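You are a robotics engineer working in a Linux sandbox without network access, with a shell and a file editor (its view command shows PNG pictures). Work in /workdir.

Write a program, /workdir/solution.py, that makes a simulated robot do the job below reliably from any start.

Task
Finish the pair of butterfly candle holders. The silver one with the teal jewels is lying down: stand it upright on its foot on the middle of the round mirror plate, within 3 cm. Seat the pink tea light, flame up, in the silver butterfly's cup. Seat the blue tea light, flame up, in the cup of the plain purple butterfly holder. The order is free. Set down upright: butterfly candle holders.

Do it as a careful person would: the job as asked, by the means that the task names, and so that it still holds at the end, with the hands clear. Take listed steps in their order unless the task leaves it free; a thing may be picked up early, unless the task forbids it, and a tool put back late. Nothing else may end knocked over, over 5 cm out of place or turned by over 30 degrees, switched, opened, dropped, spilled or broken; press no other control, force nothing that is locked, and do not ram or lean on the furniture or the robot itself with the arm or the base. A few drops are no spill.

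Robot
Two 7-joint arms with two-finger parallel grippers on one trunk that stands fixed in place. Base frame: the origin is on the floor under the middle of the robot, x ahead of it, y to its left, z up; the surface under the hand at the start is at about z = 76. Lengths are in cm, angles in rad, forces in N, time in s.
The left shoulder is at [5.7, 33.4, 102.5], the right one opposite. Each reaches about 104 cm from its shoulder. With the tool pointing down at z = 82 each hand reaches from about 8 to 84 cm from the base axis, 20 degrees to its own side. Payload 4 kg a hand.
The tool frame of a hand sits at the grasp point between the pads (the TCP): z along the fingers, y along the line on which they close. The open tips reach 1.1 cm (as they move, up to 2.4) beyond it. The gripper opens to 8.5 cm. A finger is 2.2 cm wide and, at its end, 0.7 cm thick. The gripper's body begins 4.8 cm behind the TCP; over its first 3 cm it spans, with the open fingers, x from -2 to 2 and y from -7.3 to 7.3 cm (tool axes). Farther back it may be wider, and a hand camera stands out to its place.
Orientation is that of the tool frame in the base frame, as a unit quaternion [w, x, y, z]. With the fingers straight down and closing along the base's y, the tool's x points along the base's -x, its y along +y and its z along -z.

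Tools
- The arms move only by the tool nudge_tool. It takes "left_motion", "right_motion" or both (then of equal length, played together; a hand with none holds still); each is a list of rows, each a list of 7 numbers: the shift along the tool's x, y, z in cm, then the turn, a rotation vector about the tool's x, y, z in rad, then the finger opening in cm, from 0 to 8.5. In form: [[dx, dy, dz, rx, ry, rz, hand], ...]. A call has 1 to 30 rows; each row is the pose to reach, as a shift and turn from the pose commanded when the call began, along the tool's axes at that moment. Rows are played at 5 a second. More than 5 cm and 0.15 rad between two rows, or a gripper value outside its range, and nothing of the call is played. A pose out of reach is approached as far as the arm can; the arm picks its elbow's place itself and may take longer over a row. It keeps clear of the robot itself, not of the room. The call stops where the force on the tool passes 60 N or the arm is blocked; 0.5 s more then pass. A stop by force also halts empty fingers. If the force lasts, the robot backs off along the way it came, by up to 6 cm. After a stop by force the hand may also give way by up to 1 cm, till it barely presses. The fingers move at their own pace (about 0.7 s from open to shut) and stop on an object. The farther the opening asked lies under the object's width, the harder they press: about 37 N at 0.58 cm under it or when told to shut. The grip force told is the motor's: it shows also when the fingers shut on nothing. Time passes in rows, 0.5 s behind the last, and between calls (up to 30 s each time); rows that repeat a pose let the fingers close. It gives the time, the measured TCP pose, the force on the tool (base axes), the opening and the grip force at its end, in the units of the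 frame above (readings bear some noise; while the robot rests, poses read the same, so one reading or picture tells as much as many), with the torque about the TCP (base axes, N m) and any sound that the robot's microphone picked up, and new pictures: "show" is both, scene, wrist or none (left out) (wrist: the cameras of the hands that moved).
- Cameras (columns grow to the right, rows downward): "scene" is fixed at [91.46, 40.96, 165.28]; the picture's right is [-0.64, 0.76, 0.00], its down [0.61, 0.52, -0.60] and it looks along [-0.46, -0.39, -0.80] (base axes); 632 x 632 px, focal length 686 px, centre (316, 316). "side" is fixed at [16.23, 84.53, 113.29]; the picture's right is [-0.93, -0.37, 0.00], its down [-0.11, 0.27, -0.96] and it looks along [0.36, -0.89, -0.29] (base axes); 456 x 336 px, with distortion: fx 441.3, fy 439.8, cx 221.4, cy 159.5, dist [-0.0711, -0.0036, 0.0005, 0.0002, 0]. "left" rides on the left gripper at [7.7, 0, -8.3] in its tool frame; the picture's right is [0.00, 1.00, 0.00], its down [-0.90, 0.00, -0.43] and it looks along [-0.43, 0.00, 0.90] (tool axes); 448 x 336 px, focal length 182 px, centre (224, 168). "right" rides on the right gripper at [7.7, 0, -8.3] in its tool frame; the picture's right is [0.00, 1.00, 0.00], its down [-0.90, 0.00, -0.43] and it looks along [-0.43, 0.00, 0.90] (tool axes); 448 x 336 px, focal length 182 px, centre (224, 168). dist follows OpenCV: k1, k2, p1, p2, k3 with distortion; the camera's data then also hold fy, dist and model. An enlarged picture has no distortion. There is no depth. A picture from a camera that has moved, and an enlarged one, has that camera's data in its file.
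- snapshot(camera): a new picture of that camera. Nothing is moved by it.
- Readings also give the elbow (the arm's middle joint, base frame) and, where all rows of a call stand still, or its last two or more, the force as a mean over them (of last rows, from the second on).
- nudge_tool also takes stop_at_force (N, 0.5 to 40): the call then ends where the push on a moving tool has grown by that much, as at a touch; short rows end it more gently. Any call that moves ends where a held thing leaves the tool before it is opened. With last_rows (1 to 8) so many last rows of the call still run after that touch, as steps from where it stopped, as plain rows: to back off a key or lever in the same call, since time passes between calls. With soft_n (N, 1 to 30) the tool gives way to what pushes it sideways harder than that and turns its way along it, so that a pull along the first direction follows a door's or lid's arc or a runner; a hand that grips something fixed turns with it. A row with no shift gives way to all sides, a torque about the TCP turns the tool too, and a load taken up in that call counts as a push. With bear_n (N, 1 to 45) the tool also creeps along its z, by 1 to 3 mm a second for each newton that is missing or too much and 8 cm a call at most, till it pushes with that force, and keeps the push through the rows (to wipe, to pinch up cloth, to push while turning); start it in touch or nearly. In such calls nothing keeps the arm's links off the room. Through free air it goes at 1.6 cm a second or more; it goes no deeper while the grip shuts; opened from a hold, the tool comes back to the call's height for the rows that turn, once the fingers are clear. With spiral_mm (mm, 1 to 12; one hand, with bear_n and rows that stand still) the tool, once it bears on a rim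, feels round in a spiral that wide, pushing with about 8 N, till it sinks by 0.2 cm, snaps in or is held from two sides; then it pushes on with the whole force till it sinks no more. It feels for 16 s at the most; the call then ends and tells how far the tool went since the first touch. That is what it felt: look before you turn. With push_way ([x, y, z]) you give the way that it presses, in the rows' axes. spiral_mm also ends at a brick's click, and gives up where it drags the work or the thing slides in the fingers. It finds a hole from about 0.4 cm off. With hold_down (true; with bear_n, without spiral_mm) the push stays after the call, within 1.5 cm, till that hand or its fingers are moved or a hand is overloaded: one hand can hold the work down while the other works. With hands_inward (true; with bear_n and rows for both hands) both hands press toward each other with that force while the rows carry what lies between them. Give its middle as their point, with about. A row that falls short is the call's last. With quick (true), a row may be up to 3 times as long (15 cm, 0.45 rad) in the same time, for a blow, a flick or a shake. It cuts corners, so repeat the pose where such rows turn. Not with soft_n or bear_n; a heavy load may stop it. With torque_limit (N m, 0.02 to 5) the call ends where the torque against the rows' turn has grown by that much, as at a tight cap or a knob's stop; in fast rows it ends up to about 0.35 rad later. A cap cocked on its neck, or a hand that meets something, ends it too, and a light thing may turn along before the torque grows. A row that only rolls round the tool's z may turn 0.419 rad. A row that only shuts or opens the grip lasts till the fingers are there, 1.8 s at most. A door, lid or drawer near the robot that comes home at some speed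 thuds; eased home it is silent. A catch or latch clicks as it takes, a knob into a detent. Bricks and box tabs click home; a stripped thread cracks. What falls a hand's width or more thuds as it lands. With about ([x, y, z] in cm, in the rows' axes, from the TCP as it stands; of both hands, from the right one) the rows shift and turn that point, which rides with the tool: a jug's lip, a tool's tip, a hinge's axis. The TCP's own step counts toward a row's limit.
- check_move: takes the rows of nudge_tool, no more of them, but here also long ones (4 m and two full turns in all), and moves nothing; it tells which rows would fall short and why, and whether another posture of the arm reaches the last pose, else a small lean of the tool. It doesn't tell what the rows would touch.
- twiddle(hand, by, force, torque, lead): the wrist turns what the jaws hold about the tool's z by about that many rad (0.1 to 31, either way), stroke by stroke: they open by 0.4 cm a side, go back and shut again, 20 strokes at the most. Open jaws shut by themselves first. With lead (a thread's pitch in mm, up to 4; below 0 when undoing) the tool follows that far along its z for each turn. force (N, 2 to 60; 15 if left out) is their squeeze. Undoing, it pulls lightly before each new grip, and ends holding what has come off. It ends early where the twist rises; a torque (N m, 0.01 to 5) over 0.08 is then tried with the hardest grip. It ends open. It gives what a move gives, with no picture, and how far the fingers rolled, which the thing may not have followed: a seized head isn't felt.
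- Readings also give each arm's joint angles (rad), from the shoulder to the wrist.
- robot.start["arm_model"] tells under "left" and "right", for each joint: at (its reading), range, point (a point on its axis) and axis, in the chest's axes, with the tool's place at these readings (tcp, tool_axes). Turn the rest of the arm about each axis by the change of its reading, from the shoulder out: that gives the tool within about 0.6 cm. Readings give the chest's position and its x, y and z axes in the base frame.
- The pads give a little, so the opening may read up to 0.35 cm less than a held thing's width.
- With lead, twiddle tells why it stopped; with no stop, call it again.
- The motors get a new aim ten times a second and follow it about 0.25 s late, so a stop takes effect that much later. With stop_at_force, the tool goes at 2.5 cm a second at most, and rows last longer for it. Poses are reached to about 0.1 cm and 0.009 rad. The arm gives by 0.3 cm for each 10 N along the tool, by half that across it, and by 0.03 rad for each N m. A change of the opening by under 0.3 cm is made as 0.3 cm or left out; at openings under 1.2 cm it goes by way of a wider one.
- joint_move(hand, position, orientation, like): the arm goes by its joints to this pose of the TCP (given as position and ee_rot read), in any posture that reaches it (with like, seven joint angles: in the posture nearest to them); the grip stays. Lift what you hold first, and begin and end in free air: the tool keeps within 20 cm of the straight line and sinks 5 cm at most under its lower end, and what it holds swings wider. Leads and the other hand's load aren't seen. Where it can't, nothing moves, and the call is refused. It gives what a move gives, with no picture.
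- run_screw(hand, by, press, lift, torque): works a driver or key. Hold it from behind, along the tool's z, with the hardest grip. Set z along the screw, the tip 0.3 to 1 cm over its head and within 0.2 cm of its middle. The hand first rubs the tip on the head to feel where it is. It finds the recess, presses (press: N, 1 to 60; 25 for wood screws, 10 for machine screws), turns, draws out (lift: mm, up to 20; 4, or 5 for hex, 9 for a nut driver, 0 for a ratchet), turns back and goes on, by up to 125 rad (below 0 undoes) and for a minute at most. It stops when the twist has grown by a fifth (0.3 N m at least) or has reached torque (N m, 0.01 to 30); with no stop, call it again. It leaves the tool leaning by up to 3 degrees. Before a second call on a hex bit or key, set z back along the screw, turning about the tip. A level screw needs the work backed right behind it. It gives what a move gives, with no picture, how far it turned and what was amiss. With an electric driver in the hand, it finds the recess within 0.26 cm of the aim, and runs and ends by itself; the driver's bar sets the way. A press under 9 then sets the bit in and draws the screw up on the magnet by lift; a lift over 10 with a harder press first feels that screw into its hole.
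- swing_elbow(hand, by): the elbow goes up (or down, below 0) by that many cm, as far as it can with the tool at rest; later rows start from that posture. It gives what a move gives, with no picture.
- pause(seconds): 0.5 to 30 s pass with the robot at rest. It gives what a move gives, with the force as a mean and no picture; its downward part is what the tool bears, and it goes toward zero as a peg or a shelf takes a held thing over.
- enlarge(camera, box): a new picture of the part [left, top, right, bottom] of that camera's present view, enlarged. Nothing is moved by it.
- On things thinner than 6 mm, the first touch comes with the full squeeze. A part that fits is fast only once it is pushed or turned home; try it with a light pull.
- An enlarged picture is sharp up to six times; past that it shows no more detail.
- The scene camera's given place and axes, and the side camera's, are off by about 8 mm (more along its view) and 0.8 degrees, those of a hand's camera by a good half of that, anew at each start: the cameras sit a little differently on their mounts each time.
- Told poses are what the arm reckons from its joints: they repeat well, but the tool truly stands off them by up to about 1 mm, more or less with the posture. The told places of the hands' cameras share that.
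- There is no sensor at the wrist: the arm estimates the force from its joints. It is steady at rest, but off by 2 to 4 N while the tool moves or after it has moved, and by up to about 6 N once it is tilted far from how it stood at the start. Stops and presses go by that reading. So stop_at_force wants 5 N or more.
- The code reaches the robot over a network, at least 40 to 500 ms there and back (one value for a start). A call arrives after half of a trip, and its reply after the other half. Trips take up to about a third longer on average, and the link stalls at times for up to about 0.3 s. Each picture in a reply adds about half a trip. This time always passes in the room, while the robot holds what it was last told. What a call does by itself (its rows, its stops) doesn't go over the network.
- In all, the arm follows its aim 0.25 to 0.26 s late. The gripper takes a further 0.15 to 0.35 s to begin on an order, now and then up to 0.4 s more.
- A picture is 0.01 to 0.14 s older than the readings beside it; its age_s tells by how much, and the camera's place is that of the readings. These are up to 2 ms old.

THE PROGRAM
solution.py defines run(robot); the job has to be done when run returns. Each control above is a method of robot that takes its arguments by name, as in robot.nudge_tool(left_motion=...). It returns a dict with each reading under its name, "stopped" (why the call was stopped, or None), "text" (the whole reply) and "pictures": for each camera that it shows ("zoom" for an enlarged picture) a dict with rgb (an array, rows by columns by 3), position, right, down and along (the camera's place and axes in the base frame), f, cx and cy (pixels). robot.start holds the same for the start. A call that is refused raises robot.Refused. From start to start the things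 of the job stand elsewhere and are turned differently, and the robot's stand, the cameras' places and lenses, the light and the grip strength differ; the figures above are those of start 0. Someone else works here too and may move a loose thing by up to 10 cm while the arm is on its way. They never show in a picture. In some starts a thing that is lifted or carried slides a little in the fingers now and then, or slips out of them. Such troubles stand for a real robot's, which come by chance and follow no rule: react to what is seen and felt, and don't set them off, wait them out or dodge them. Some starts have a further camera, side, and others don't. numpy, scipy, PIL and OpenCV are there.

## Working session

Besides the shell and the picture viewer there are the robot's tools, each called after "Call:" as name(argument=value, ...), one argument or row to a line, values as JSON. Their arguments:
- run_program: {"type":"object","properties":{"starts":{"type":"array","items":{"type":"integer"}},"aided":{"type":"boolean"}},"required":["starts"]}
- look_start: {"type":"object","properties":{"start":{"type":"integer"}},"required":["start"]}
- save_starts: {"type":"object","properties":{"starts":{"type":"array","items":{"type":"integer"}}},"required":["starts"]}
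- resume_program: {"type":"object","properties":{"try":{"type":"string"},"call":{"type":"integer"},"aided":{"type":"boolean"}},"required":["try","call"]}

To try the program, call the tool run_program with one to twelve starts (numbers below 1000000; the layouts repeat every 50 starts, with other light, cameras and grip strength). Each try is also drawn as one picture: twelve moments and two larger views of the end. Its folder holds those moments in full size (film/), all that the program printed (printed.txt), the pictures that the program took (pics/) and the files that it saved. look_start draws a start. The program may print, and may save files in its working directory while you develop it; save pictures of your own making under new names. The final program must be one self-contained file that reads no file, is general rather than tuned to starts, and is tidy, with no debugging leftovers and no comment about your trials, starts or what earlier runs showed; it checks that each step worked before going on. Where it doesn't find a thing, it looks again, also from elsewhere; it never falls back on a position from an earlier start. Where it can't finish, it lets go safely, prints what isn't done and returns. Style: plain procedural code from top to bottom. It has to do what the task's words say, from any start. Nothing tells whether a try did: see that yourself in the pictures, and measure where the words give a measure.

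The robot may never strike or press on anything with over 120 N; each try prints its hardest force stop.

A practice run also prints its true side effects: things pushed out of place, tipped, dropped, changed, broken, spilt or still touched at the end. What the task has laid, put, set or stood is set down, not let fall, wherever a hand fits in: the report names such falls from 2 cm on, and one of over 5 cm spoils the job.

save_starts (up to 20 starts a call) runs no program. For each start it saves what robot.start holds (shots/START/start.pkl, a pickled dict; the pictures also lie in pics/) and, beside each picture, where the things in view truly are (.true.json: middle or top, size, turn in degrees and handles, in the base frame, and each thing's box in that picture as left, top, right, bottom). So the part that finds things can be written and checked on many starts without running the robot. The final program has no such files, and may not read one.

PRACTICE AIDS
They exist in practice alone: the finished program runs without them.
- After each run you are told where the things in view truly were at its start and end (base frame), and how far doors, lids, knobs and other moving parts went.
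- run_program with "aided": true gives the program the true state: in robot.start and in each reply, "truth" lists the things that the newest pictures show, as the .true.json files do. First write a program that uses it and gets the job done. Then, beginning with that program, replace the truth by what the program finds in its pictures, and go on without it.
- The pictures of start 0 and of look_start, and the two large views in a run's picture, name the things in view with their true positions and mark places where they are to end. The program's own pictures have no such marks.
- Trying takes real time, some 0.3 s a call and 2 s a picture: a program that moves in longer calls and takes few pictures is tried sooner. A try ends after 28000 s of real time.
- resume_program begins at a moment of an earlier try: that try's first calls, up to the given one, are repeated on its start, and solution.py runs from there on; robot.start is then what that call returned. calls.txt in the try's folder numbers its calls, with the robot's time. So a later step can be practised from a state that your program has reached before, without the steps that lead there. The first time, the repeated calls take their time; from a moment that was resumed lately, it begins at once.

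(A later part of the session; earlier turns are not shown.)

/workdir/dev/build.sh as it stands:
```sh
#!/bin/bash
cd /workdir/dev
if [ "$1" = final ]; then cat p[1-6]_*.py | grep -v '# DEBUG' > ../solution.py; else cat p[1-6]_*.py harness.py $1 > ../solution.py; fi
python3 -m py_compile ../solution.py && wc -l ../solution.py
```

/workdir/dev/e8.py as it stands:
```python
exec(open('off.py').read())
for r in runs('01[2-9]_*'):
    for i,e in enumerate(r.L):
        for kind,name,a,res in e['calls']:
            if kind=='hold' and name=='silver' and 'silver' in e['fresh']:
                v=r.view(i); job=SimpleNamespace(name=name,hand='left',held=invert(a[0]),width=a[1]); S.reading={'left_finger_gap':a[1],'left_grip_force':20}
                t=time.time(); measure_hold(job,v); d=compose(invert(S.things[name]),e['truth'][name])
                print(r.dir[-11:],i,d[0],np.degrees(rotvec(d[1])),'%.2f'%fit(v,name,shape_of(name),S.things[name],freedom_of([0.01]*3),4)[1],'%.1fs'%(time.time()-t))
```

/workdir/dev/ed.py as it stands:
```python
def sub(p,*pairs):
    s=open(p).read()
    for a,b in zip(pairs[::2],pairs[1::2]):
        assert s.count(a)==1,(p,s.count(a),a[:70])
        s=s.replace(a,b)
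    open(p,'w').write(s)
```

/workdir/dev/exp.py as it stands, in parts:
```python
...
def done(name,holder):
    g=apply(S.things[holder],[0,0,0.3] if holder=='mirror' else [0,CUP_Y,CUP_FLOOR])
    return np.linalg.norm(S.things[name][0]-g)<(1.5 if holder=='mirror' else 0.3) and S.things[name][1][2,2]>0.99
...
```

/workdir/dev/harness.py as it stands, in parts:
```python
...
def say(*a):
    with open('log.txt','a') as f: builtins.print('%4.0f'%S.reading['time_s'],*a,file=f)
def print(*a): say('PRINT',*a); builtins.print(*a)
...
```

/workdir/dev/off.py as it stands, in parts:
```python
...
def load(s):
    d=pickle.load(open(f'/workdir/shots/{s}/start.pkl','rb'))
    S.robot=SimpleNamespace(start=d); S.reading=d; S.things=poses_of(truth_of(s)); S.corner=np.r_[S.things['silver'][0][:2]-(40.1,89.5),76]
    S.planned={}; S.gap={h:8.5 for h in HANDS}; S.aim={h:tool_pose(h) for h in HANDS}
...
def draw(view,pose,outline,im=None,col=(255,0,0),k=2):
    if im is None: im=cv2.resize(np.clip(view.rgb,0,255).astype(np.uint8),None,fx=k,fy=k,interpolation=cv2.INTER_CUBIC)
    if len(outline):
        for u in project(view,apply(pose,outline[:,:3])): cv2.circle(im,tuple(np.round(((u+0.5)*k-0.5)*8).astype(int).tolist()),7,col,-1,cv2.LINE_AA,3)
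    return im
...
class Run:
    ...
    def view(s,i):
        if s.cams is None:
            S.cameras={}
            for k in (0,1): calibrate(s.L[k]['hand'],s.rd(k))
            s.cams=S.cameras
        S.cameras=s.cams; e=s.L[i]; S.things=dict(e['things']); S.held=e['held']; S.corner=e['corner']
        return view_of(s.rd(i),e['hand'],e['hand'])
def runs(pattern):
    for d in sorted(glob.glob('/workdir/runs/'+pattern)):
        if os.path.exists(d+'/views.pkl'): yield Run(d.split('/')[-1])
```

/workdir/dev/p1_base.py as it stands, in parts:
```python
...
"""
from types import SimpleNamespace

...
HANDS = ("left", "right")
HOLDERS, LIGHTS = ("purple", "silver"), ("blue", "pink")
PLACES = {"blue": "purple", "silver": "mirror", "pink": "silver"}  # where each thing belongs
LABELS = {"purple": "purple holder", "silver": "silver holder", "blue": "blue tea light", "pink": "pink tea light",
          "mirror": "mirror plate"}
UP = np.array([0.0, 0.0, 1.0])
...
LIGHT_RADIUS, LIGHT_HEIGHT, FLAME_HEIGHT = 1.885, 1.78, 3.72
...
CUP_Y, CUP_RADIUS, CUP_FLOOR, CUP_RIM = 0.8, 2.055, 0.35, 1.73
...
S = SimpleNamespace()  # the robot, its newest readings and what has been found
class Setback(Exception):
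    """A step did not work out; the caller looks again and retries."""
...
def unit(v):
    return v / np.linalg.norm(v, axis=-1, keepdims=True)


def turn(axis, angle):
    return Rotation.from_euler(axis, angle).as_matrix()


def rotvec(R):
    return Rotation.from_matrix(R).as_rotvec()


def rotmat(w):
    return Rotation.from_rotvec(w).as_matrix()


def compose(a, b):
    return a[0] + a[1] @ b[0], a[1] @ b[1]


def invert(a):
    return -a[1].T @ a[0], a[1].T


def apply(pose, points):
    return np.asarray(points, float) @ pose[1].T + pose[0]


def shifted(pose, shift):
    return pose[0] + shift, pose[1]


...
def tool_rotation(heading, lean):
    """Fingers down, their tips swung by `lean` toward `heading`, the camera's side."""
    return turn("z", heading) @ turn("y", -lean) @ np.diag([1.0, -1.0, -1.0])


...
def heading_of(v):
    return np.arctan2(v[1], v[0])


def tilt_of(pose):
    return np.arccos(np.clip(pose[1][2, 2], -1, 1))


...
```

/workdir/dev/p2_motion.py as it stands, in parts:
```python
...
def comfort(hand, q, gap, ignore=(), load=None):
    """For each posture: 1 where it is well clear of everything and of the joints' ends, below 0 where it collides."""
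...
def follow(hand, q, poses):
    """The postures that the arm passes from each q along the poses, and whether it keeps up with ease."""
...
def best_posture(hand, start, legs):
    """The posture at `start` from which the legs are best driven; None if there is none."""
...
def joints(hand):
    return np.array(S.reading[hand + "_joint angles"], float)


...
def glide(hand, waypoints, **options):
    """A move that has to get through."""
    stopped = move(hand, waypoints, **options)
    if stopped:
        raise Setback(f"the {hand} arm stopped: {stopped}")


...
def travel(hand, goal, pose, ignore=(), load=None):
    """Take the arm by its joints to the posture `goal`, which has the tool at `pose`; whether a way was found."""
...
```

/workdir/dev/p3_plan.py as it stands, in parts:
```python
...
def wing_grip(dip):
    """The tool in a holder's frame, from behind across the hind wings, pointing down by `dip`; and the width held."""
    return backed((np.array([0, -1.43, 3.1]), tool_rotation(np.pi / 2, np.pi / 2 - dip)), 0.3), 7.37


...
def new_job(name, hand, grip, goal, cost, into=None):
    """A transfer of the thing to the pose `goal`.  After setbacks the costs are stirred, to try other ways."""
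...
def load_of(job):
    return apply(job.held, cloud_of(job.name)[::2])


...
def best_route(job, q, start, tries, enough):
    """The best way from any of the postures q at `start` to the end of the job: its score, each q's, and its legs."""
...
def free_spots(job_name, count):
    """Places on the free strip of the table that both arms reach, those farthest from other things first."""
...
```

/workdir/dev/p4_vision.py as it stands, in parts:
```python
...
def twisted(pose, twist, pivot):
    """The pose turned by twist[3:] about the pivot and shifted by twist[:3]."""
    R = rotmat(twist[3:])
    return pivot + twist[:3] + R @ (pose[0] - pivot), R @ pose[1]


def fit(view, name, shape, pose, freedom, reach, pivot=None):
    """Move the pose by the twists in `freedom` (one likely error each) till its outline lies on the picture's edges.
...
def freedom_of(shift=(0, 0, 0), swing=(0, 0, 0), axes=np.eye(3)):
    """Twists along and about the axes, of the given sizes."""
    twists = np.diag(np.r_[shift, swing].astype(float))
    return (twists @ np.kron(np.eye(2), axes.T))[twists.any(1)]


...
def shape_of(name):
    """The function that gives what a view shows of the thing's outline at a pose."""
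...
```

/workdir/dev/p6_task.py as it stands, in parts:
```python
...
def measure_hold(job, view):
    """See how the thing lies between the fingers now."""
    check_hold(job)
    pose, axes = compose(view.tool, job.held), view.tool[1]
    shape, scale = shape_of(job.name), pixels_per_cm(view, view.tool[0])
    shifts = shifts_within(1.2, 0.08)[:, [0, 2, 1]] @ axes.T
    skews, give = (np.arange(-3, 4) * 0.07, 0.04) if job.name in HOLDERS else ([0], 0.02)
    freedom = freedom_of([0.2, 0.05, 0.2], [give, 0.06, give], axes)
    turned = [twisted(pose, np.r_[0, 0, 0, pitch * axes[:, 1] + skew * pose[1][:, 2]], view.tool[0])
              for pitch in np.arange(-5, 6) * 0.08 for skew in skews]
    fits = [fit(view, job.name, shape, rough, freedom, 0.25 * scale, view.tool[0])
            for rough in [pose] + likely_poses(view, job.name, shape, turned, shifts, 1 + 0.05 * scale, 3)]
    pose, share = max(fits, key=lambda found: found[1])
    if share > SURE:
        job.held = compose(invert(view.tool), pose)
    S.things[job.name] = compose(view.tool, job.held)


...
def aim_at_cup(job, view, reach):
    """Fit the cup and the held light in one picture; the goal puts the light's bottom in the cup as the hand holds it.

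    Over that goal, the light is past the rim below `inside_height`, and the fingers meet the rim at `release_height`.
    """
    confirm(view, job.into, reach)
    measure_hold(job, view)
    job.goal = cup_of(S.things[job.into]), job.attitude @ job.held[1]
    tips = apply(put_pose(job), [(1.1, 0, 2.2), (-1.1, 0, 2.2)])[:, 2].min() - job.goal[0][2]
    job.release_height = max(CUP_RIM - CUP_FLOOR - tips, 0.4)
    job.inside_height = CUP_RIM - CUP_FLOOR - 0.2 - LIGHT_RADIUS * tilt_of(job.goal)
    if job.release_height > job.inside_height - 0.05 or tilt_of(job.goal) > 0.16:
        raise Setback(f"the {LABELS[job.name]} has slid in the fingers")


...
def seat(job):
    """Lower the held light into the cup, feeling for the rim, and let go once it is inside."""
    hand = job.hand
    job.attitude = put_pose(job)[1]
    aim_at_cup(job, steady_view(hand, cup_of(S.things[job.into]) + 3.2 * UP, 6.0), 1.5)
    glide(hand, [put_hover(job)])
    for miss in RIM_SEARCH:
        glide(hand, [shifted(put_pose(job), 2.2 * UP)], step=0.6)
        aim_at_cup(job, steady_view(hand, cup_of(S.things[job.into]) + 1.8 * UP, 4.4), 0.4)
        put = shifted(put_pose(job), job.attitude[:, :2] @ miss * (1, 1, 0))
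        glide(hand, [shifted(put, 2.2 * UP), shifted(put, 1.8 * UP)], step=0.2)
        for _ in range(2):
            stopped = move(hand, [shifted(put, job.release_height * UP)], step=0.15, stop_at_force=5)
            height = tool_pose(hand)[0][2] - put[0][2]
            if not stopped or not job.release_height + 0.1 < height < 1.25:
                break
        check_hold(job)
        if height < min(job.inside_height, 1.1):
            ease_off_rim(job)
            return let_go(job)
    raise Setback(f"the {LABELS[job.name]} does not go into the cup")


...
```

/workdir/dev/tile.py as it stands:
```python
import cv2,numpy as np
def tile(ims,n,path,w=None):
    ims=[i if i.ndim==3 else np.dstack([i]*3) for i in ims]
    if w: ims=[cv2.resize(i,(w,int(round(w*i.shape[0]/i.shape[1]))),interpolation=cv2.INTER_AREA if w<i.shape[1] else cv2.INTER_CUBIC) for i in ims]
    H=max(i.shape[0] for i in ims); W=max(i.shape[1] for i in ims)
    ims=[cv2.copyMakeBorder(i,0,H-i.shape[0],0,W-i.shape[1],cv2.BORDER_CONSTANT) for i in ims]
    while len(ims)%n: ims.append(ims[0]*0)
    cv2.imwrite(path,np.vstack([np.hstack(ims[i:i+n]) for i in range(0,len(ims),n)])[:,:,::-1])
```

View /workdir/dev/a.png

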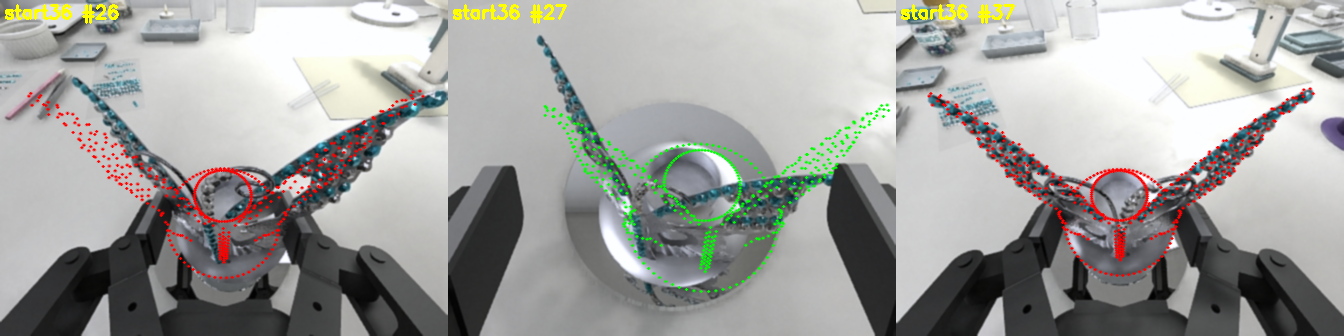

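```bash
cd /workdir/dev && python3 - <<'EOF'
from ed import sub
sub('p6_task.py','''(np.arange(-3, 4) * 0.07, 0.04)''','''(np.arange(-7, 8) * 0.07, 0.04)''',
'''    job.inside_height = CUP_RIM - CUP_FLOOR - 0.2 - LIGHT_RADIUS * tilt_of(job.goal)
    if job.release_height > job.inside_height - 0.05 or tilt_of(job.goal) > 0.16:
        raise Setback(f"the {LABELS[job.name]} has slid in the fingers")
''','''    past_rim = CUP_RIM - CUP_FLOOR - 0.2 - LIGHT_RADIUS * tilt_of(job.goal)
    if job.release_height > past_rim - 0.05 or tilt_of(job.goal) > 0.16:
        raise Setback(f"the {LABELS[job.name]} has slid in the fingers")
    job.inside_height = max(min(past_rim, 1.1), job.release_height + 0.09)
''','''        if height < min(job.inside_height, 1.1):
''','''        if height < job.inside_height:
''')
EOF
sed -i "s/runs('01\[2-9\]_\*')/runs(sys.argv[1])/" e8.py; python3 e8.py '02[23]_*'; python3 e8.py '014_*'
```

```text
022_start34 28 [ 0.01 -0.03 -0.04] [ 0.24 -0.76  0.1 ] 0.45 2.0s
022_start35 27 [-0.04 -0.07  0.  ] [ 0.03 -0.12  0.18] 0.40 2.0s
022_start36 37 [ 0.14 -0.03  0.01] [-0.96  0.25 -0.15] 0.49 2.2s
022_start37 26 [-0.13 -0.01  0.03] [ 0.07  1.15 -0.27] 0.40 2.1s
022_start38 28 [ 0.08 -0.08  0.  ] [-0.38 -0.03 -0.08] 0.32 2.1s
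022_start39 27 [ 0.06 -0.21  0.08] [-1.18  0.18 -0.1 ] 0.43 2.3s
022_start40 26 [-0.02  0.09 -0.04] [0.4  0.56 0.07] 0.40 2.1s
022_start41 30 [ 0.    0.02 -0.09] [0.06 0.12 0.25] 0.42 2.0s
023_start36 26 [ 0.1  -1.11  1.68] [-21.2   -5.6    6.47] 0.31 2.1s
023_start42 28 [ 0.22 -0.14 -0.05] [-0.35 -1.68  0.3 ] 0.41 2.3s
023_start43 28 [-0.03 -0.18 -0.03] [-1.2  -0.32 -0.03] 0.44 2.1s
023_start44 26 [ 0.12 -0.03 -0.03] [ 0.18 -0.03 -0.42] 0.41 2.2s
023_start45 26 [ 0.13  0.01 -0.1 ] [ 0.22  0.03 -0.29] 0.46 2.1s
023_start46 38 [-0.05 -0.04 -0.11] [-0.13  0.08  0.52] 0.43 1.9s
023_start47 37 [ 0.01 -0.   -0.02] [ 0.42  0.34 -0.06] 0.43 1.9s
023_start48 38 [ 0.08  0.04 -0.01] [0.12 0.11 0.02] 0.43 2.0s
023_start49 36 [-0.01  0.09  0.04] [ 0.85  0.34 -0.19] 0.38 2.2s
014_start15 68 [ 0.05 -0.03 -0.06] [ 0.25 -0.18  0.17] 0.42 2.0s
014_start16 78 [ 0.04  0.09 -0.05] [ 0.83 -0.19 -0.26] 0.34 2.1s
```

```bash
cd /workdir/dev && cat > e12.py <<'EOF'
exec(open('off.py').read())
r=Run('023_start36'); i=26; e=r.L[i]; kind,name,a,res=e['calls'][0]
v=r.view(i); job=SimpleNamespace(name=name,hand='left',held=invert(a[0]),width=a[1]); S.reading={'left_finger_gap':a[1],'left_grip_force':20}
nom=compose(v.tool,job.held)
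measure_hold(job,v); print([t for t in e['raw'] if 'jewel' in t['name']])
ims=[draw(v,None,[],k=1),draw(v,S.things[name],shape_of(name)(v,S.things[name]),k=1),draw(v,e['truth'][name],shape_of(name)(v,e['truth'][name]),k=1)]
for nm,p in (('fit',S.things[name]),('truth',e['truth'][name])):
    d=compose(invert(nom),p); print(nm,d[0],np.degrees(rotvec(d[1])))
p,s=fit(v,name,shape_of(name),e['truth'][name],freedom_of([0.3]*3,[0.1]*3),12,v.tool[0]); d=compose(invert(nom),p); print('from truth',s,d[0],np.degrees(rotvec(d[1])))
ims.append(draw(v,p,shape_of(name)(v,p),k=1))
tile.tile(ims,2,'a.png')
EOF
python3 e12.py
```

```text
[{'name': 'jewelled butterfly candle holder', 'centre': [52.0, -3.0, 84.7], 'size': [12.9, 8.5, 10.8], 'yaw': -106.0, 'tilt': 7, 'foot_top_z': [78.4, 91.0]}]
fit [ 0.49  1.08 -1.31] [ 15.32   3.34 -22.82]
truth [ 0.16 -0.39  0.03] [ -6.52   1.15 -16.1 ]
from truth 0.3504875672330741 [ 0.67 -0.36 -0.02] [ -6.08  -4.72 -17.13]
```

View /workdir/dev/a.png

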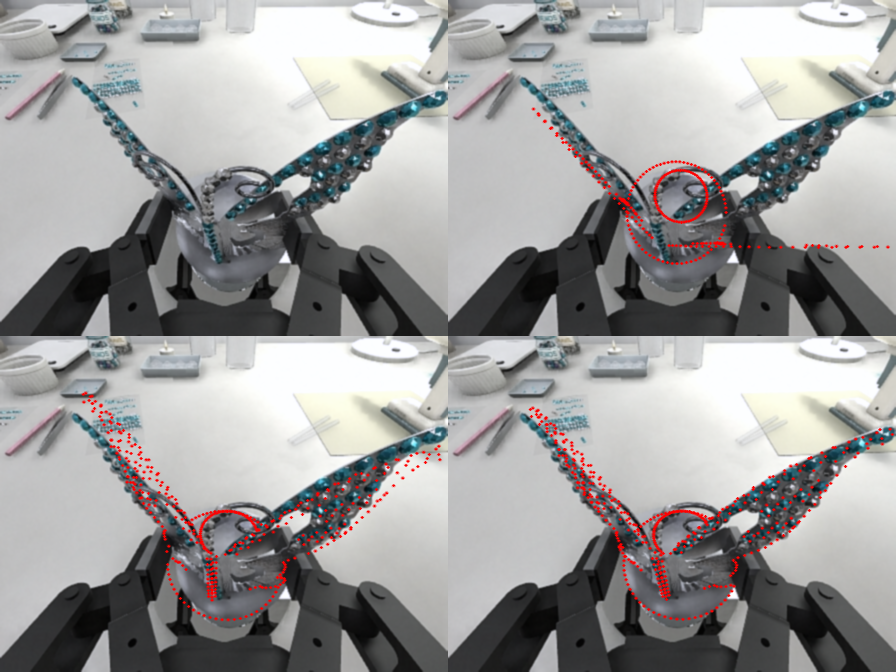

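```bash
cd /workdir/dev && cat > e13.py <<'EOF'
exec(open('off.py').read())
for r in runs('*'):
    for i,e in enumerate(r.L):
        for kind,name,a,res in e['calls']:
            if kind=='hold' and name=='silver' and 'silver' in e['fresh'] and isinstance(a,tuple) and len(a)==2:
                nom=compose(e['tool'],invert(a[0])); d=compose(invert(nom),e['truth'][name])
                if np.linalg.norm(rotvec(d[1]))>0.04 or np.linalg.norm(d[0])>0.4: print(r.dir[-11:],i,'gap',e['gap'],d[0],np.degrees(rotvec(d[1])))
EOF
python3 e13.py; grep -h "hold silver" ../runs/*/log.txt | wc -l
```

```text
/012_start1 42 gap 7.36 [-0.05 -0.14 -0.02] [-2.88  0.3  -1.41]
013_start11 42 gap 7.36 [-0.07 -0.24 -0.04] [-2.78 -0.01  2.89]
/013_start6 66 gap 7.35 [ 0.22 -0.03 -0.14] [-4.01 -0.13 -0.22]
/013_start8 38 gap 7.36 [-0.02 -0.24  0.02] [-3.01  0.01  3.14]
015_start17 65 gap 7.36 [ 0.05 -0.16  0.  ] [-2.95 -0.3   1.64]
015_start17 322 gap 7.36 [-0.11 -1.05 -0.41] [-19.94   0.3    0.27]
015_start18 25 gap 7.36 [0.05 0.05 0.1 ] [-2.12  0.19 -2.38]
/015_start8 27 gap 7.27 [ 0.15 -0.49  0.01] [-5.46  0.46 -7.3 ]
018_start17 49 gap 7.36 [-0.02 -0.21 -0.05] [-3.23  0.02  1.22]
/018_start6 44 gap 7.28 [-0.08 -0.27 -0.04] [-4.08  0.61 -8.24]
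019_start25 35 gap 7.35 [ 0.09 -0.02  0.04] [-1.86 -0.18 -2.21]
019_start28 61 gap 7.36 [-0.08 -0.03  0.01] [-1.96  0.08  2.99]
022_start37 26 gap 7.36 [-0.03  0.01 -0.02] [-1.78  0.06 -2.63]
023_start36 26 gap 7.04 [ 0.13 -0.36  0.03] [ -6.58   1.26 -16.1 ]
023_start42 28 gap 7.36 [ 0.1  -0.32  0.01] [-3.25 -0.59  4.07]
52
```

```bash
cd /workdir/dev && python3 - <<'EOF'
from ed import sub
sub('p6_task.py','''    skews, give = (np.arange(-7, 8) * 0.07, 0.04) if job.name in HOLDERS else ([0], 0.02)
    freedom = freedom_of([0.2, 0.05, 0.2], [give, 0.06, give], axes)
    turned = [twisted(pose, np.r_[0, 0, 0, pitch * axes[:, 1] + skew * pose[1][:, 2]], view.tool[0])
              for pitch in np.arange(-5, 6) * 0.08 for skew in skews]
''','''    if job.name in HOLDERS:  # askew between the fingers, the wings let them close further
        skew, give = np.arccos(min(view.gap / job.width, 1)), 0.05
        swings = itertools.product(np.arange(-3, 4) * 0.08, (-0.08, 0, 0.08), (-skew, 0, skew))
    else:
        swings, give = itertools.product(np.arange(-5, 6) * 0.08, [0], [0]), 0.02
    about = np.column_stack([axes[:, 1], np.cross(axes[:, 1], pose[1][:, 2]), pose[1][:, 2]])
    turned = [twisted(pose, np.r_[0, 0, 0, about @ swing], view.tool[0]) for swing in swings]
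    freedom = freedom_of([0.2, 0.05, 0.2], [give, 0.06, give], axes)
''')
sub('p1_base.py','from types import','import itertools\nfrom types import')
EOF
python3 e12.py; python3 e8.py '02[23]_*'; python3 e8.py '01[58]_*'
```

```text
[{'name': 'jewelled butterfly candle holder', 'centre': [52.0, -3.0, 84.7], 'size': [12.9, 8.5, 10.8], 'yaw': -106.0, 'tilt': 7, 'foot_top_z': [78.4, 91.0]}]
fit [ 0.67 -0.36 -0.02] [ -5.93  -4.85 -16.91]
truth [ 0.16 -0.39  0.03] [ -6.52   1.15 -16.1 ]
from truth 0.3504875672330741 [ 0.67 -0.36 -0.02] [ -6.08  -4.72 -17.13]
022_start34 28 [ 0.01 -0.03 -0.04] [ 0.24 -0.76  0.1 ] 0.45 1.0s
022_start35 27 [-0.04 -0.07  0.  ] [ 0.02 -0.1   0.19] 0.40 1.0s
022_start36 37 [ 0.14 -0.03  0.01] [-0.96  0.25 -0.16] 0.49 1.0s
022_start37 26 [-0.12 -0.01  0.02] [ 0.02  1.11 -0.22] 0.40 1.0s
022_start38 28 [ 0.09 -0.05  0.  ] [ 0.07 -0.31  0.22] 0.33 1.0s
022_start39 27 [ 0.06 -0.21  0.08] [-1.18  0.18 -0.1 ] 0.43 1.0s
022_start40 26 [-0.02  0.09 -0.02] [0.56 0.42 0.12] 0.40 1.1s
022_start41 30 [ 0.    0.02 -0.09] [0.06 0.12 0.25] 0.42 1.0s
023_start36 26 [-0.47 -0.19  0.08] [-1.42  5.78  1.15] 0.34 1.0s
023_start42 28 [ 0.22 -0.14 -0.05] [-0.38 -1.66  0.34] 0.41 1.2s
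023_start43 28 [-0.03 -0.18 -0.03] [-1.2  -0.32 -0.04] 0.44 1.0s
023_start44 26 [ 0.12 -0.03 -0.03] [ 0.18 -0.02 -0.42] 0.41 1.1s
023_start45 26 [ 0.13  0.01 -0.09] [ 0.23  0.03 -0.27] 0.46 1.1s
023_start46 38 [-0.05 -0.04 -0.11] [-0.13  0.07  0.51] 0.43 1.1s
023_start47 37 [ 0.01 -0.   -0.02] [ 0.42  0.34 -0.04] 0.43 1.0s
023_start48 38 [ 0.08  0.04 -0.01] [ 0.13  0.09 -0.02] 0.43 1.0s
023_start49 36 [-0.01  0.09  0.05] [ 0.87  0.31 -0.27] 0.38 1.1s
015_start17 65 [ 0.1  -0.03 -0.02] [-0.06 -0.39  0.39] 0.37 1.0s
015_start17 322 [-0.05 -0.29 -0.05] [-1.53  0.23 -0.47] 0.34 1.1s
015_start18 25 [-0.08  0.11  0.05] [ 0.21  1.23 -0.07] 0.40 1.0s
015_start19 39 [-0.03  0.01  0.  ] [ 0.44  0.06 -0.18] 0.38 1.0s
015_start20 25 [ 0.05 -0.06  0.03] [ 0.14 -0.08  0.54] 0.37 1.0s
/015_start6 48 [0.25 0.07 0.04] [ 0.26 -0.05 -0.25] 0.45 1.0s
/015_start8 27 [-0.2  -0.13 -0.03] [-1.38  3.23  0.34] 0.41 1.0s
018_start17 49 [ 0.02 -0.01 -0.03] [ 0.27 -0.18 -0.43] 0.37 1.0s
018_start21 37 [ 0.03 -0.13  0.08] [-1.28  0.15 -0.11] 0.45 1.0s
018_start22 36 [ 0.01  0.09 -0.02] [0.03 0.5  0.29] 0.43 1.1s
/018_start6 44 [-0.43 -0.17 -0.04] [-1.53  3.14  0.41] 0.41 1.0s
```

```bash
cd /workdir/dev && cat > x_back.py <<'EOF'

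# ---- practice only: push the silver holder onto its back once it stands
_let=let_go; M=SimpleNamespace(done=False)
def let_go(job):
    _let(job)
    if job.name=='silver' and not M.done:
        M.done=True; hand=job.hand; H0=S.things['silver']; say('  INJECTED PUSH')
        for flip in (0,np.pi):
            a=(apply(H0,(0,3,9.5)), tool_rotation(heading_of(H0[1][:,1])+flip,0)); top=shifted(a,12*UP); b=(apply(H0,(0,-9,8.5)),a[1])
            q=best_posture(hand,top,[([a,b],8.5,['silver'],None)])
            if q is not None: break
        travel(hand,q,top); glide(hand,[a]); glide(hand,[b],step=0.6); glide(hand,[shifted(b,12*UP)])
        raise Setback('pushed')
EOF
cat > x_shift.py <<'EOF'

# ---- practice only: believe once that each target stands elsewhere
_next=next_job; M=SimpleNamespace(done=set())
def next_job():
    job=_next()
    if job and job.name not in M.done and (job.into or job.name=='silver'):
        M.done.add(job.name); t=PLACES[job.name]; d=7*unit(np.array([1.0,-0.3,0])) if t=='mirror' else 6*S.things[t][1][:,1]
        S.things[t]=shifted(S.things[t],d); say('  INJECTED SHIFT',t,d)
        return _next()
    return job
EOF
./build.sh x_back.py
```

```text
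1589 ../solution.py
```

Call:
run_program(
  starts=[41,44],
  aided=true,
)

```text
start 41: the program ran to its end; ended at 344 s after 203 calls; force stops 0; side effects: none; picture: runs/024_start41/film.png
truly, at the start (base frame, cm): jewelled butterfly candle holder middle [72.9, 5.3, 77.8], turned 154.0 degrees; mirror candle plate top [47.8, -4.1, 76.3], turned 107.0 degrees; pink battery tea light middle [54.8, 8.0, 77.8], turned 146.0 degrees; tea light cup top [75.1, 9.7, 79.0], turned 154.0 degrees; blue battery tea light middle [37.4, 32.1, 77.8], turned -53.0 degrees; plain holder cup top [47.0, -30.2, 76.4], turned -34.0 degrees; hot glue stick middle [66.9, -34.0, 87.3], turned 10.0 degrees; plain butterfly candle holder middle [46.5, -30.8, 81.4], turned -42.0 degrees; mirror candle plate middle [47.8, -4.1, 76.1], turned 107.0 degrees; hot glue stick middle [66.7, -17.3, 76.5], turned 123.0 degrees; hot glue stick middle [67.7, -16.6, 76.5], turned 128.0 degrees; glue gun trigger middle [70.8, -33.3, 83.8], slid to -0.0 (shut 0.0, open 0.8); cordless glue gun middle [72.6, -33.0, 82.5], turned 10.0 degrees; silicone glue mat middle [71.7, -29.4, 76.1], turned -88.0 degrees; three-stone rhinestone strip middle [65.5, 10.2, 76.1], turned -144.0 degrees; four-stone rhinestone strip middle [68.7, 11.0, 76.1], turned 106.0 degrees
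truly, at the end (base frame, cm): jewelled butterfly candle holder middle [47.7, -4.2, 81.7], turned -150.0 degrees; mirror candle plate top [47.8, -4.1, 76.3], turned 107.0 degrees; pink battery tea light middle [48.1, -4.8, 78.5], turned 56.0 degrees; tea light cup top [48.1, -4.9, 76.7], turned -150.0 degrees; blue battery tea light middle [47.0, -30.3, 78.2], turned 173.0 degrees; plain holder cup top [47.0, -30.2, 76.4], turned -34.0 degrees; lamp arm middle [82.9, -41.1, 117.2], turned to 0.0 degrees (shut -60.0, open 60.0); hot glue stick middle [66.9, -34.0, 87.3], turned 10.0 degrees; glue gun trigger middle [70.8, -33.3, 83.8], slid to -0.0 (shut 0.0, open 0.8); cordless glue gun middle [72.6, -33.0, 82.5], turned 10.0 degrees; plain butterfly candle holder middle [46.5, -30.8, 81.4], turned -42.0 degrees
truly, parts that move: glue gun trigger slides from 0 (shut) to 8 (open) mm: -0 at the start, -0 to -0 on the way, -0 at the end; lamp arm turns from -60 (shut) to 60 (open) degrees: 0 at the start, 0 to 0 on the way, 0 at the end; tweezers leg turns from 0 (shut) to 4 (open) degrees: -0 at the start, -0 to -0 on the way, -0 at the end; glue gun switch slides from 0 (shut) to 7 (open) mm: 0 at the start, 0 to 0 on the way, 0 at the end
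Setback: pushed
Done: the silver holder stands on the mirror and both tea lights are seated.

start 44: the program ran to its end; ended at 368 s after 203 calls; force stops 0; side effects: none; picture: runs/024_start44/film.png
truly, at the start (base frame, cm): jewelled butterfly candle holder middle [82.9, 5.3, 77.8], turned 154.0 degrees; mirror candle plate top [55.9, -1.3, 76.3], turned 142.0 degrees; pink battery tea light middle [66.7, 29.5, 77.8], turned 78.0 degrees; tea light cup top [85.1, 9.7, 79.0], turned 154.0 degrees; blue battery tea light middle [59.6, 18.5, 77.8], turned 42.0 degrees; plain holder cup top [54.7, -38.3, 76.4], turned -31.0 degrees; mirror candle plate middle [55.9, -1.3, 76.1], turned 142.0 degrees; tweezers leg middle [77.0, 23.3, 76.4], turned to -0.0 degrees (shut 0.0, open 4.0); tweezers middle [77.7, 22.9, 76.5], turned 7.0 degrees; seven-stone rhinestone strip middle [74.0, 34.1, 76.1], turned -86.0 degrees; three-stone rhinestone strip middle [77.2, 16.2, 76.1], turned 121.0 degrees; three-stone rhinestone strip middle [75.5, 10.2, 76.1], turned -144.0 degrees; three-stone rhinestone strip middle [77.6, 16.6, 76.1], turned 105.0 degrees; three-stone rhinestone strip middle [77.5, 14.8, 76.1], turned 112.0 degrees; three-stone rhinestone strip middle [78.1, 16.8, 76.1], turned 108.0 degrees; three-stone rhinestone strip middle [78.1, 15.1, 76.1], turned 109.0 degrees
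truly, at the end (base frame, cm): jewelled butterfly candle holder middle [55.8, -1.3, 81.7], turned -105.0 degrees; mirror candle plate top [55.9, -1.3, 76.3], turned 142.0 degrees; pink battery tea light middle [56.6, -1.5, 78.5], turned -26.0 degrees; tea light cup top [56.6, -1.5, 76.7], turned -105.0 degrees; blue battery tea light middle [54.8, -38.3, 78.2], turned -86.0 degrees; plain holder cup top [54.7, -38.3, 76.4], turned -31.0 degrees; glue gun switch middle [78.9, -33.6, 89.3], slid to 0.0 (shut 0.0, open 0.7); hot glue stick middle [76.9, -34.0, 87.3], turned 10.0 degrees; lamp arm middle [92.9, -41.1, 117.2], turned to 0.0 degrees (shut -60.0, open 60.0)
truly, parts that move: tweezers leg turns from 0 (shut) to 4 (open) degrees: -0 at the start, -0 to -0 on the way, -0 at the end; glue gun switch slides from 0 (shut) to 7 (open) mm: 0 at the start, 0 to 0 on the way, 0 at the end; lamp arm turns from -60 (shut) to 60 (open) degrees: 0 at the start, 0 to 0 on the way, 0 at the end; glue gun trigger slides from 0 (shut) to 8 (open) mm: -0 at the start, -0 to -0 on the way, -0 at the end
Setback: pushed
Done: the silver holder stands on the mirror and both tea lights are seated.
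```

```bash
cd /workdir && for s in 41 44; do sed -n '/INJECTED/,/JOB pink/p' runs/024_start$s/log.txt | cut -c1-150; done; cd dev; ./build.sh x_shift.py
```

```text
 163   INJECTED PUSH
 178 PRINT Setback: pushed
 190   find mirror True 0.57 [47.62 -3.99 75.99] tilt 0.00 err [-0.18  0.11  0.04] 0.2deg (stale)
 190   find purple True 0.54 [ 45.76 -31.76  80.91] tilt 0.01 err [0.13 0.01 0.06] 0.6deg
 190     search silver r #36 share 0.50 err [ 0.03 -0.1  -0.27] 2.6deg
 190   find silver True 0.50 [42.59  5.05 80.83] tilt 0.00 err [ 0.03 -0.1  -0.27] 2.6deg
 190   find blue True 0.61 [ 47.22 -30.23  77.71] tilt 0.00 err [0.22 0.07 0.16] 0.3deg
 190   find pink True 0.65 [54.98  8.13 77.26] tilt 0.00 err [0.18 0.13 0.11] 0.1deg
 190 JOB silver right into None score 0.83 chain 1.00 cost 0.37 goal [47.62 -3.99 76.29] -60 cpu 36
 212     track silver r #39 share 0.48 err [-0.01 -0.1  -0.07] 4.1deg
 216     track silver r #40 share 0.40 err [ 0.03 -0.06 -0.11] 4.1deg
 220     track silver r #41 share 0.38 err [-0.01 -0.04 -0.05] 4.5deg
 229     hold silver #42 gap 7.35 34.6 [0. 0. 0.] [0. 0. 0.] err [-0.11  0.28  0.09] 2.2deg
 233     stop right stopped in row 6 (right hand): the force on the tool changed by as much as was asked; the  [46.72 -2.48 79.88] [2.1, 0.9, -0.3]
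 233   let go at [-0.06  0.05  0.33] stopped in row 6 (right hand): the force on the tool changed by as much as was asked; the commanded pose now lies
 238     track silver r #43 share 0.48 err [-0.06 -0.    0.11] 0.3deg
 250   find mirror True 0.53 [47.62 -3.99 75.99] tilt 0.00 err [-0.18  0.11  0.04] 0.2deg (stale)
 250   find purple True 0.54 [ 45.76 -31.76  80.91] tilt 0.01 err [0.13 0.01 0.06] 0.6deg
 250   find silver True 0.59 [46.99 -3.07 81.26] tilt 0.00 err [-0.06 -0.    0.11] 0.3deg
 250   find blue True 0.61 [ 47.22 -30.23  77.71] tilt 0.00 err [0.22 0.07 0.16] 0.3deg
 250   find pink True 0.66 [54.98  8.13 77.26] tilt 0.00 err [0.18 0.13 0.11] 0.1deg
 250 JOB pink left into silver score 1.00 chain 0.80 cost 0.00 goal [48.05 -4.89 76.81] 0 cpu 45
 161   INJECTED PUSH
 183 PRINT Setback: pushed
 200   find mirror True 0.53 [55.85 -1.28 75.94] tilt 0.00 err [-0.05  0.02 -0.01] 0.1deg (stale)
 200   find purple True 0.58 [ 53.4  -39.97  80.97] tilt 0.00 err [ 0.02 -0.06  0.12] 0.6deg (stale)
 200     search silver r #34 share 0.34 err [ 0.8   1.16 -0.33] 60.3deg BAD
 200     search silver l #35 share 0.49 err [ 0.25  0.27 -0.08] 7.5deg BAD
 200   find silver True 0.49 [46.38 -4.02 81.07] tilt 0.06 err [ 0.25  0.27 -0.08] 7.5deg BAD
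 200   find blue True 0.70 [ 54.83 -38.24  77.78] tilt 0.00 err [0.03 0.06 0.23] 0.1deg
 200   find pink True 0.63 [66.81 29.67 77.25] tilt 0.00 err [0.11 0.17 0.1 ] 0.0deg
 200 JOB silver left into None score 0.80 chain 0.79 cost 0.00 goal [55.85 -1.28 76.24] -15 cpu 35
 242     track silver l #38 share 0.53 err [ 0.11 -0.04 -0.19] 7.4deg BAD
 246     track silver l #39 share 0.52 err [ 0.09 -0.06 -0.15] 7.5deg BAD
 250     track silver l #40 share 0.42 err [ 0.11 -0.07 -0.19] 7.4deg BAD
 258     hold silver #41 gap 7.35 33.8 [ 0.08 -0.03  0.1 ] [ 0.55 -0.6   0.03] err [ 0.03 -0.07  0.04] 0.5deg
 263     stop left stopped in row 8 (left hand): the force on the tool changed by as much as was asked; the c [54.08 -0.87 79.55] [-2.0, 0.2, -1.0]
 263   let go at [ 0.03 -0.07  0.13] stopped in row 8 (left hand): the force on the tool changed by as much as was asked; the commanded pose now lies 
 268     track silver l #42 share 0.52 err [-0.01  0.02  0.05] 0.3deg
 285   find mirror True 0.67 [55.85 -1.28 75.94] tilt 0.00 err [-0.05  0.02 -0.01] 0.1deg (stale)
 285   find purple True 0.58 [ 53.4  -39.97  80.97] tilt 0.00 err [ 0.02 -0.06  0.12] 0.6deg (stale)
 285   find silver True 0.55 [54.54 -0.95 81.2 ] tilt 0.00 err [-0.01  0.02  0.05] 0.3deg
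 285   find blue True 0.71 [ 54.83 -38.24  77.78] tilt 0.00 err [0.03 0.06 0.23] 0.1deg
 285   find pink True 0.63 [66.81 29.67 77.25] tilt 0.00 err [0.11 0.17 0.1 ] 0.0deg
 285 JOB pink left into silver score 1.00 chain 0.74 cost 0.00 goal [56.55 -1.48 76.74] -15 cpu 50
1586 ../solution.py
```

Call:
run_program(
  starts=[43,39],
  aided=true,
)

```text
start 43: the program ran to its end; ended at 598 s after 305 calls; force stops 0; side effects: none; picture: runs/025_start43/film.png
truly, at the start (base frame, cm): jewelled butterfly candle holder middle [72.9, 5.3, 77.8], turned 154.0 degrees; mirror candle plate top [54.1, -10.1, 76.3], turned -98.0 degrees; pink battery tea light middle [54.6, 11.5, 77.8], turned 152.0 degrees; tea light cup top [75.1, 9.7, 79.0], turned 154.0 degrees; blue battery tea light middle [38.0, 20.7, 77.8], turned 0.0 degrees; plain holder cup top [44.3, -36.0, 76.4], turned 141.0 degrees; tweezers middle [67.7, 22.9, 76.5], turned 7.0 degrees; tweezers leg middle [67.0, 23.3, 76.4], turned to -0.0 degrees (shut 0.0, open 4.0); wax gem picker middle [69.0, 26.5, 76.3], turned -4.0 degrees; large rhinestone sheet middle [71.5, 15.0, 76.0], turned -73.0 degrees; spare rhinestone sheet middle [69.0, 34.5, 76.0], turned -86.0 degrees; mirror candle plate middle [54.1, -10.1, 76.1], turned -98.0 degrees; plain butterfly candle holder middle [44.9, -35.4, 81.4], turned 133.0 degrees; glue gun switch middle [68.9, -33.6, 89.3], slid to 0.0 (shut 0.0, open 0.7); hot glue stick middle [66.9, -34.0, 87.3], turned 10.0 degrees; hot glue stick middle [66.7, -17.3, 76.5], turned 123.0 degrees
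truly, at the end (base frame, cm): jewelled butterfly candle holder middle [54.5, -10.3, 81.7], turned 165.0 degrees; mirror candle plate top [54.1, -10.1, 76.3], turned -98.0 degrees; pink battery tea light middle [54.2, -11.2, 78.5], turned 47.0 degrees; tea light cup top [54.2, -11.1, 76.7], turned 165.0 degrees; blue battery tea light middle [44.3, -36.1, 78.2], turned 127.0 degrees; plain holder cup top [44.3, -36.0, 76.4], turned 141.0 degrees; lamp arm middle [82.9, -41.1, 117.2], turned to 0.0 degrees (shut -60.0, open 60.0); glue gun switch middle [68.9, -33.6, 89.3], slid to 0.0 (shut 0.0, open 0.7); hot glue stick middle [66.9, -34.0, 87.3], turned 10.0 degrees; glue gun trigger middle [70.8, -33.3, 83.8], slid to -0.0 (shut 0.0, open 0.8); cordless glue gun middle [72.6, -33.0, 82.5], turned 10.0 degrees
truly, parts that move: tweezers leg turns from 0 (shut) to 4 (open) degrees: -0 at the start, -0 to -0 on the way, -0 at the end; glue gun switch slides from 0 (shut) to 7 (open) mm: 0 at the start, 0 to 0 on the way, 0 at the end; glue gun trigger slides from 0 (shut) to 8 (open) mm: -0 at the start, -0 to -0 on the way, -0 at the end; lamp arm turns from -60 (shut) to 60 (open) degrees: 0 at the start, 0 to 0 on the way, 0 at the end
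Setback: the purple holder is not where it was
Setback: the blue tea light is not where it was
Setback: the silver holder is not where it was
Done: the silver holder stands on the mirror and both tea lights are seated.

start 39: the program ran to its end; ended at 618 s after 313 calls; force stops 0; side effects: none; picture: runs/025_start39/film.png
truly, at the start (base frame, cm): jewelled butterfly candle holder middle [72.9, 0.3, 77.8], turned 154.0 degrees; mirror candle plate top [45.3, -3.5, 76.3], turned 178.0 degrees; pink battery tea light middle [47.1, -13.8, 77.8], turned 31.0 degrees; tea light cup top [75.1, 4.7, 79.0], turned 154.0 degrees; blue battery tea light middle [38.9, 16.6, 77.8], turned -122.0 degrees; plain holder cup top [48.4, -32.9, 76.4], turned 81.0 degrees; plain butterfly candle holder middle [49.2, -33.1, 81.4], turned 73.0 degrees; hot glue stick middle [66.9, -39.0, 87.3], turned 10.0 degrees; glue gun switch middle [68.9, -38.6, 89.3], slid to 0.0 (shut 0.0, open 0.7); hot glue stick middle [66.7, -22.3, 76.5], turned 123.0 degrees; hot glue stick middle [67.7, -21.6, 76.5], turned 128.0 degrees; glue gun trigger middle [70.8, -38.3, 83.8], slid to -0.0 (shut 0.0, open 0.8); cordless glue gun middle [72.6, -38.0, 82.5], turned 10.0 degrees; mirror candle plate middle [45.3, -3.5, 76.1], turned 178.0 degrees; silicone glue mat middle [71.7, -34.4, 76.1], turned -88.0 degrees; tweezers leg middle [67.0, 18.3, 76.4], turned to -0.0 degrees (shut 0.0, open 4.0)
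truly, at the end (base frame, cm): jewelled butterfly candle holder middle [45.6, -3.6, 81.7], turned -165.0 degrees; mirror candle plate top [45.3, -3.5, 76.3], turned 178.0 degrees; pink battery tea light middle [45.9, -4.4, 78.5], turned -41.0 degrees; tea light cup top [45.8, -4.3, 76.7], turned -165.0 degrees; blue battery tea light middle [48.5, -32.9, 78.2], turned 85.0 degrees; plain holder cup top [48.4, -32.9, 76.4], turned 81.0 degrees; lamp arm middle [82.9, -46.1, 117.2], turned to 0.0 degrees (shut -60.0, open 60.0); glue gun switch middle [68.9, -38.6, 89.3], slid to 0.0 (shut 0.0, open 0.7); hot glue stick middle [66.9, -39.0, 87.3], turned 10.0 degrees; glue gun trigger middle [70.8, -38.3, 83.8], slid to -0.0 (shut 0.0, open 0.8); plain butterfly candle holder middle [49.2, -33.1, 81.4], turned 73.0 degrees
truly, parts that move: glue gun switch slides from 0 (shut) to 7 (open) mm: 0 at the start, 0 to 0 on the way, 0 at the end; glue gun trigger slides from 0 (shut) to 8 (open) mm: -0 at the start, -0 to -0 on the way, -0 at the end; tweezers leg turns from 0 (shut) to 4 (open) degrees: -0 at the start, -0 to -0 on the way, -0 at the end; lamp arm turns from -60 (shut) to 60 (open) degrees: 0 at the start, 0 to 0 on the way, 0 at the end
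Setback: the purple holder is not where it was
Could not set it aside: no clear way to carry the silver holder
Setback: the silver holder is not held right
Setback: the silver holder is not where it was
Done: the silver holder stands on the mirror and both tea lights are seated.
```

```bash
cd /workdir && grep -v 'find.*True' runs/025_start39/log.txt | sed -n '/JOB silver/,/JOB pink/p' | cut -c1-190; grep -n . runs/025_start39/calls.txt | sed -n 120,150p | cut -d: -f2 | tr '\n' ';'
```

```text
 220 JOB silver right into None score 0.82 chain 0.82 cost 0.00 goal [52.04 -5.53 76.28] -60 cpu 49
 255     track silver r #38 share 0.47 err [ 0.08 -0.18  0.03] 0.2deg
 260     track silver r #39 share 0.49 err [ 0.05 -0.23 -0.01] 0.2deg
 264     track silver r #40 share 0.45 err [ 0.07 -0.17 -0.04] 0.1deg
 277     hold silver #41 gap 7.35 28.0 [ 0.02  0.17 -0.2 ] [-3.69 -1.99  0.24] err [ 0.01 -0.07 -0.12] 1.2deg
 282     stop right stopped in row 8 (right hand): the force on the tool changed by as much as was asked; the  [51.22 -4.11 79.35] [3.8, -3.5, 5.3]
 282   let go at [ 0.01 -0.    0.  ] stopped in row 8 (right hand): the force on the tool changed by as much as was asked; the commanded pose now lies on the row's line, as far along as the 
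 288     track silver r #42 share 0.53 err [-0.02 -0.02  0.03] 2.7deg
 301     search mirror r #47 share 0.20 err [ 5.24 -0.57  0.07] 0.1deg BAD (stale)
 301     search mirror l #48 share 0.15 err [ 5.18 -3.24  0.06] 0.0deg BAD (stale)
 301     search mirror r #49 share 0.44 err [ 0.34 -0.17  0.01] 0.1deg (stale)
 301 JOB silver right into None score 0.81 chain 0.81 cost 0.00 goal [45.64 -3.67 76.26] -60 cpu 58
 330     track silver r #54 share 0.52 err [ 0.01 -0.06 -0.06] 2.7deg
 335     track silver r #55 share 0.52 err [ 0.03 -0.05 -0.01] 2.6deg
 339     track silver r #56 share 0.44 err [ 0.02 -0.08 -0.04] 2.7deg
 344   HOLD FAILED gap 7.4 force 0.3 tool [51.42 -4.04 82.6 ] ight_elbow: [16.79, 5.7, 115.01] right joints allow a turn about the tool's z of: [1.745, -5.585] chest position: [-0.01, -0.01,
 346   SET ASIDE
 353 PRINT Could not set it aside: no clear way to carry the silver holder
 359     stop right stopped in row 27 (right hand): the force on the tool changed by as much as was asked; the [51.49 -4.04 79.56] [2.3, -2.1, 4.8]
 366 PRINT Setback: the silver holder is not held right
 378 JOB silver left into None score 0.68 chain 0.81 cost 0.01 goal [45.64 -3.67 76.26] -75 cpu 68
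 409     track silver l #65 share 0.46 err [-0.04 -0.04 -0.04] 2.5deg
 414     track silver l #66 share 0.44 err [-0.04 -0.02 -0.  ] 2.4deg
 418     track silver l #67 share 0.36 err [-0.01 -0.05 -0.03] 2.6deg
 428     hold silver #68 gap 7.35 29.2 [ 0.08 -0.02  0.11] [ 0.25 -0.26  0.06] err [ 0.03 -0.06  0.  ] 0.8deg
 433     stop left stopped in row 7 (left hand): the force on the tool changed by as much as was asked; the c [45.19 -1.93 79.58] [1.0, 0.3, 0.5]
 433   let go at [ 0.03 -0.05  0.12] stopped in row 7 (left hand): the force on the tool changed by as much as was asked; the commanded pose now lies on the row's line, as far along as the t
 438     track silver l #69 share 0.41 err [-0.05 -0.02  0.01] 0.3deg
 454   INJECTED SHIFT silver [ 1.58 -5.79 -0.01]
 454 JOB silver right into None score 0.81 chain 0.23 cost 0.00 goal [45.64 -3.67 76.26] -60 cpu 94
 503     track silver r #77 share 0.01 err [ 0.27 -5.12 -0.01] 1.5deg BAD
 511     stop right out of reach [43.28  4.99 91.11] [3.5, -2.1, 2.3]
 511 PRINT Setback: the silver holder is not where it was
 533     search silver r #82 share 0.60 err [ 0.16 -0.    0.04] 0.4deg
 533 JOB pink left into silver score 0.95 chain 0.86 cost 0.00 goal [46.08 -4.4  76.76] 15 cpu 101
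120 253.6 s joint_move;121 254.8 s pause;122 255.1 s enlarge;123 258.4 s nudge_tool;124 259.5 s pause;125 259.7 s enlarge;126 262.6 s nudge_tool;127 263.8 s pause;128 264.0 s enlarge;129 265.4 s nudge_tool;130 267.7 s nudge_tool;131 269.0 s nudge_tool;132 274.9 s nudge_tool;133 276.0 s nudge_tool;134 277.1 s pause;135 277.4 s enlarge;136 280.1 s nudge_tool;137 282.5 s nudge_tool;138 284.1 s nudge_tool;139 286.6 s nudge_tool;140 287.8 s pause;141 288.0 s enlarge;142 290.6 s joint_move;143 293.9 s joint_move;144 296.1 s joint_move;145 300.1 s joint_move;146 301.4 s pause;147 301.6 s snapshot;148 301.9 s snapshot;149 302.2 s enlarge;150 302.5 s enlarge;
```

```bash
cd /workdir/dev && cat > e14.py <<'EOF'
exec(open('off.py').read())
load(39); r=Run('025_start39'); e=r.L[57]; print(e['held'],e['tool'][0],e['q'])
S.things=dict(e['things']); S.corner=e['corner']; S.held='silver'; S.rng=np.random.default_rng(0); S.failures=dict.fromkeys(PLACES,0); S.refused=[np.zeros(3)]
S.reading=dict(S.reading); 
for h in HANDS: S.reading[h+'_joint angles']=e['q'][h]
job=new_job('silver','right',wing_grip(np.radians(26)),None,0); hand='right'
st=shifted(e['tool'],4*UP); q=follow(hand,joints(hand)[None],[st])[0][:,-1]
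pose=compose(st,job.held); job.score=0.5
upright = rotmat(np.cross(pose[1][:, 2], UP) / np.sinc(tilt_of(pose) / np.pi)) @ pose[1]
print(pose[0],tilt_of(pose),comfort(hand,q,7.37,['silver'],load_of(job)))
for spot in free_spots('silver',5):
    for spin in (0,.8,-.8):
        job.goal=spot,turn('z',spin)@upright
        print(spot,spin,best_route(job,q,st,8,0.4)[0])
EOF
python3 e14.py
```

```text
silver [51.42 -4.04 82.6 ] {'left': [-1.765, 0.757, -1.873, 1.632, -2.416, -1.733, 0.73], 'right': [1.314, 1.258, 0.682, 1.145, 0.309, 1.36, -2.058]}
[52.03 -5.47 83.3 ] 0.07040394039299759 [1.]
[52.27 15.   76.  ] 0 -0.16982162432561188
[52.27 15.   76.  ] 0.8 -0.06921135510052565
[52.27 15.   76.  ] -0.8 -1.0
[56.27 12.   76.  ] 0 -1.0
[56.27 12.   76.  ] 0.8 -0.4656485869838434
[56.27 12.   76.  ] -0.8 -1.0
[56.27 15.   76.  ] 0 -0.039821992010105944
[56.27 15.   76.  ] 0.8 -0.2374535054295812
[56.27 15.   76.  ] -0.8 -0.5152829417283851
[44.27 18.   76.  ] 0 -0.10445091587150568
[44.27 18.   76.  ] 0.8 -0.8420279873313877
[44.27 18.   76.  ] -0.8 -1.0
[52.27 18.   76.  ] 0 -1.0
[52.27 18.   76.  ] 0.8 -0.5366573367383304
[52.27 18.   76.  ] -0.8 -0.3053201906243692
```

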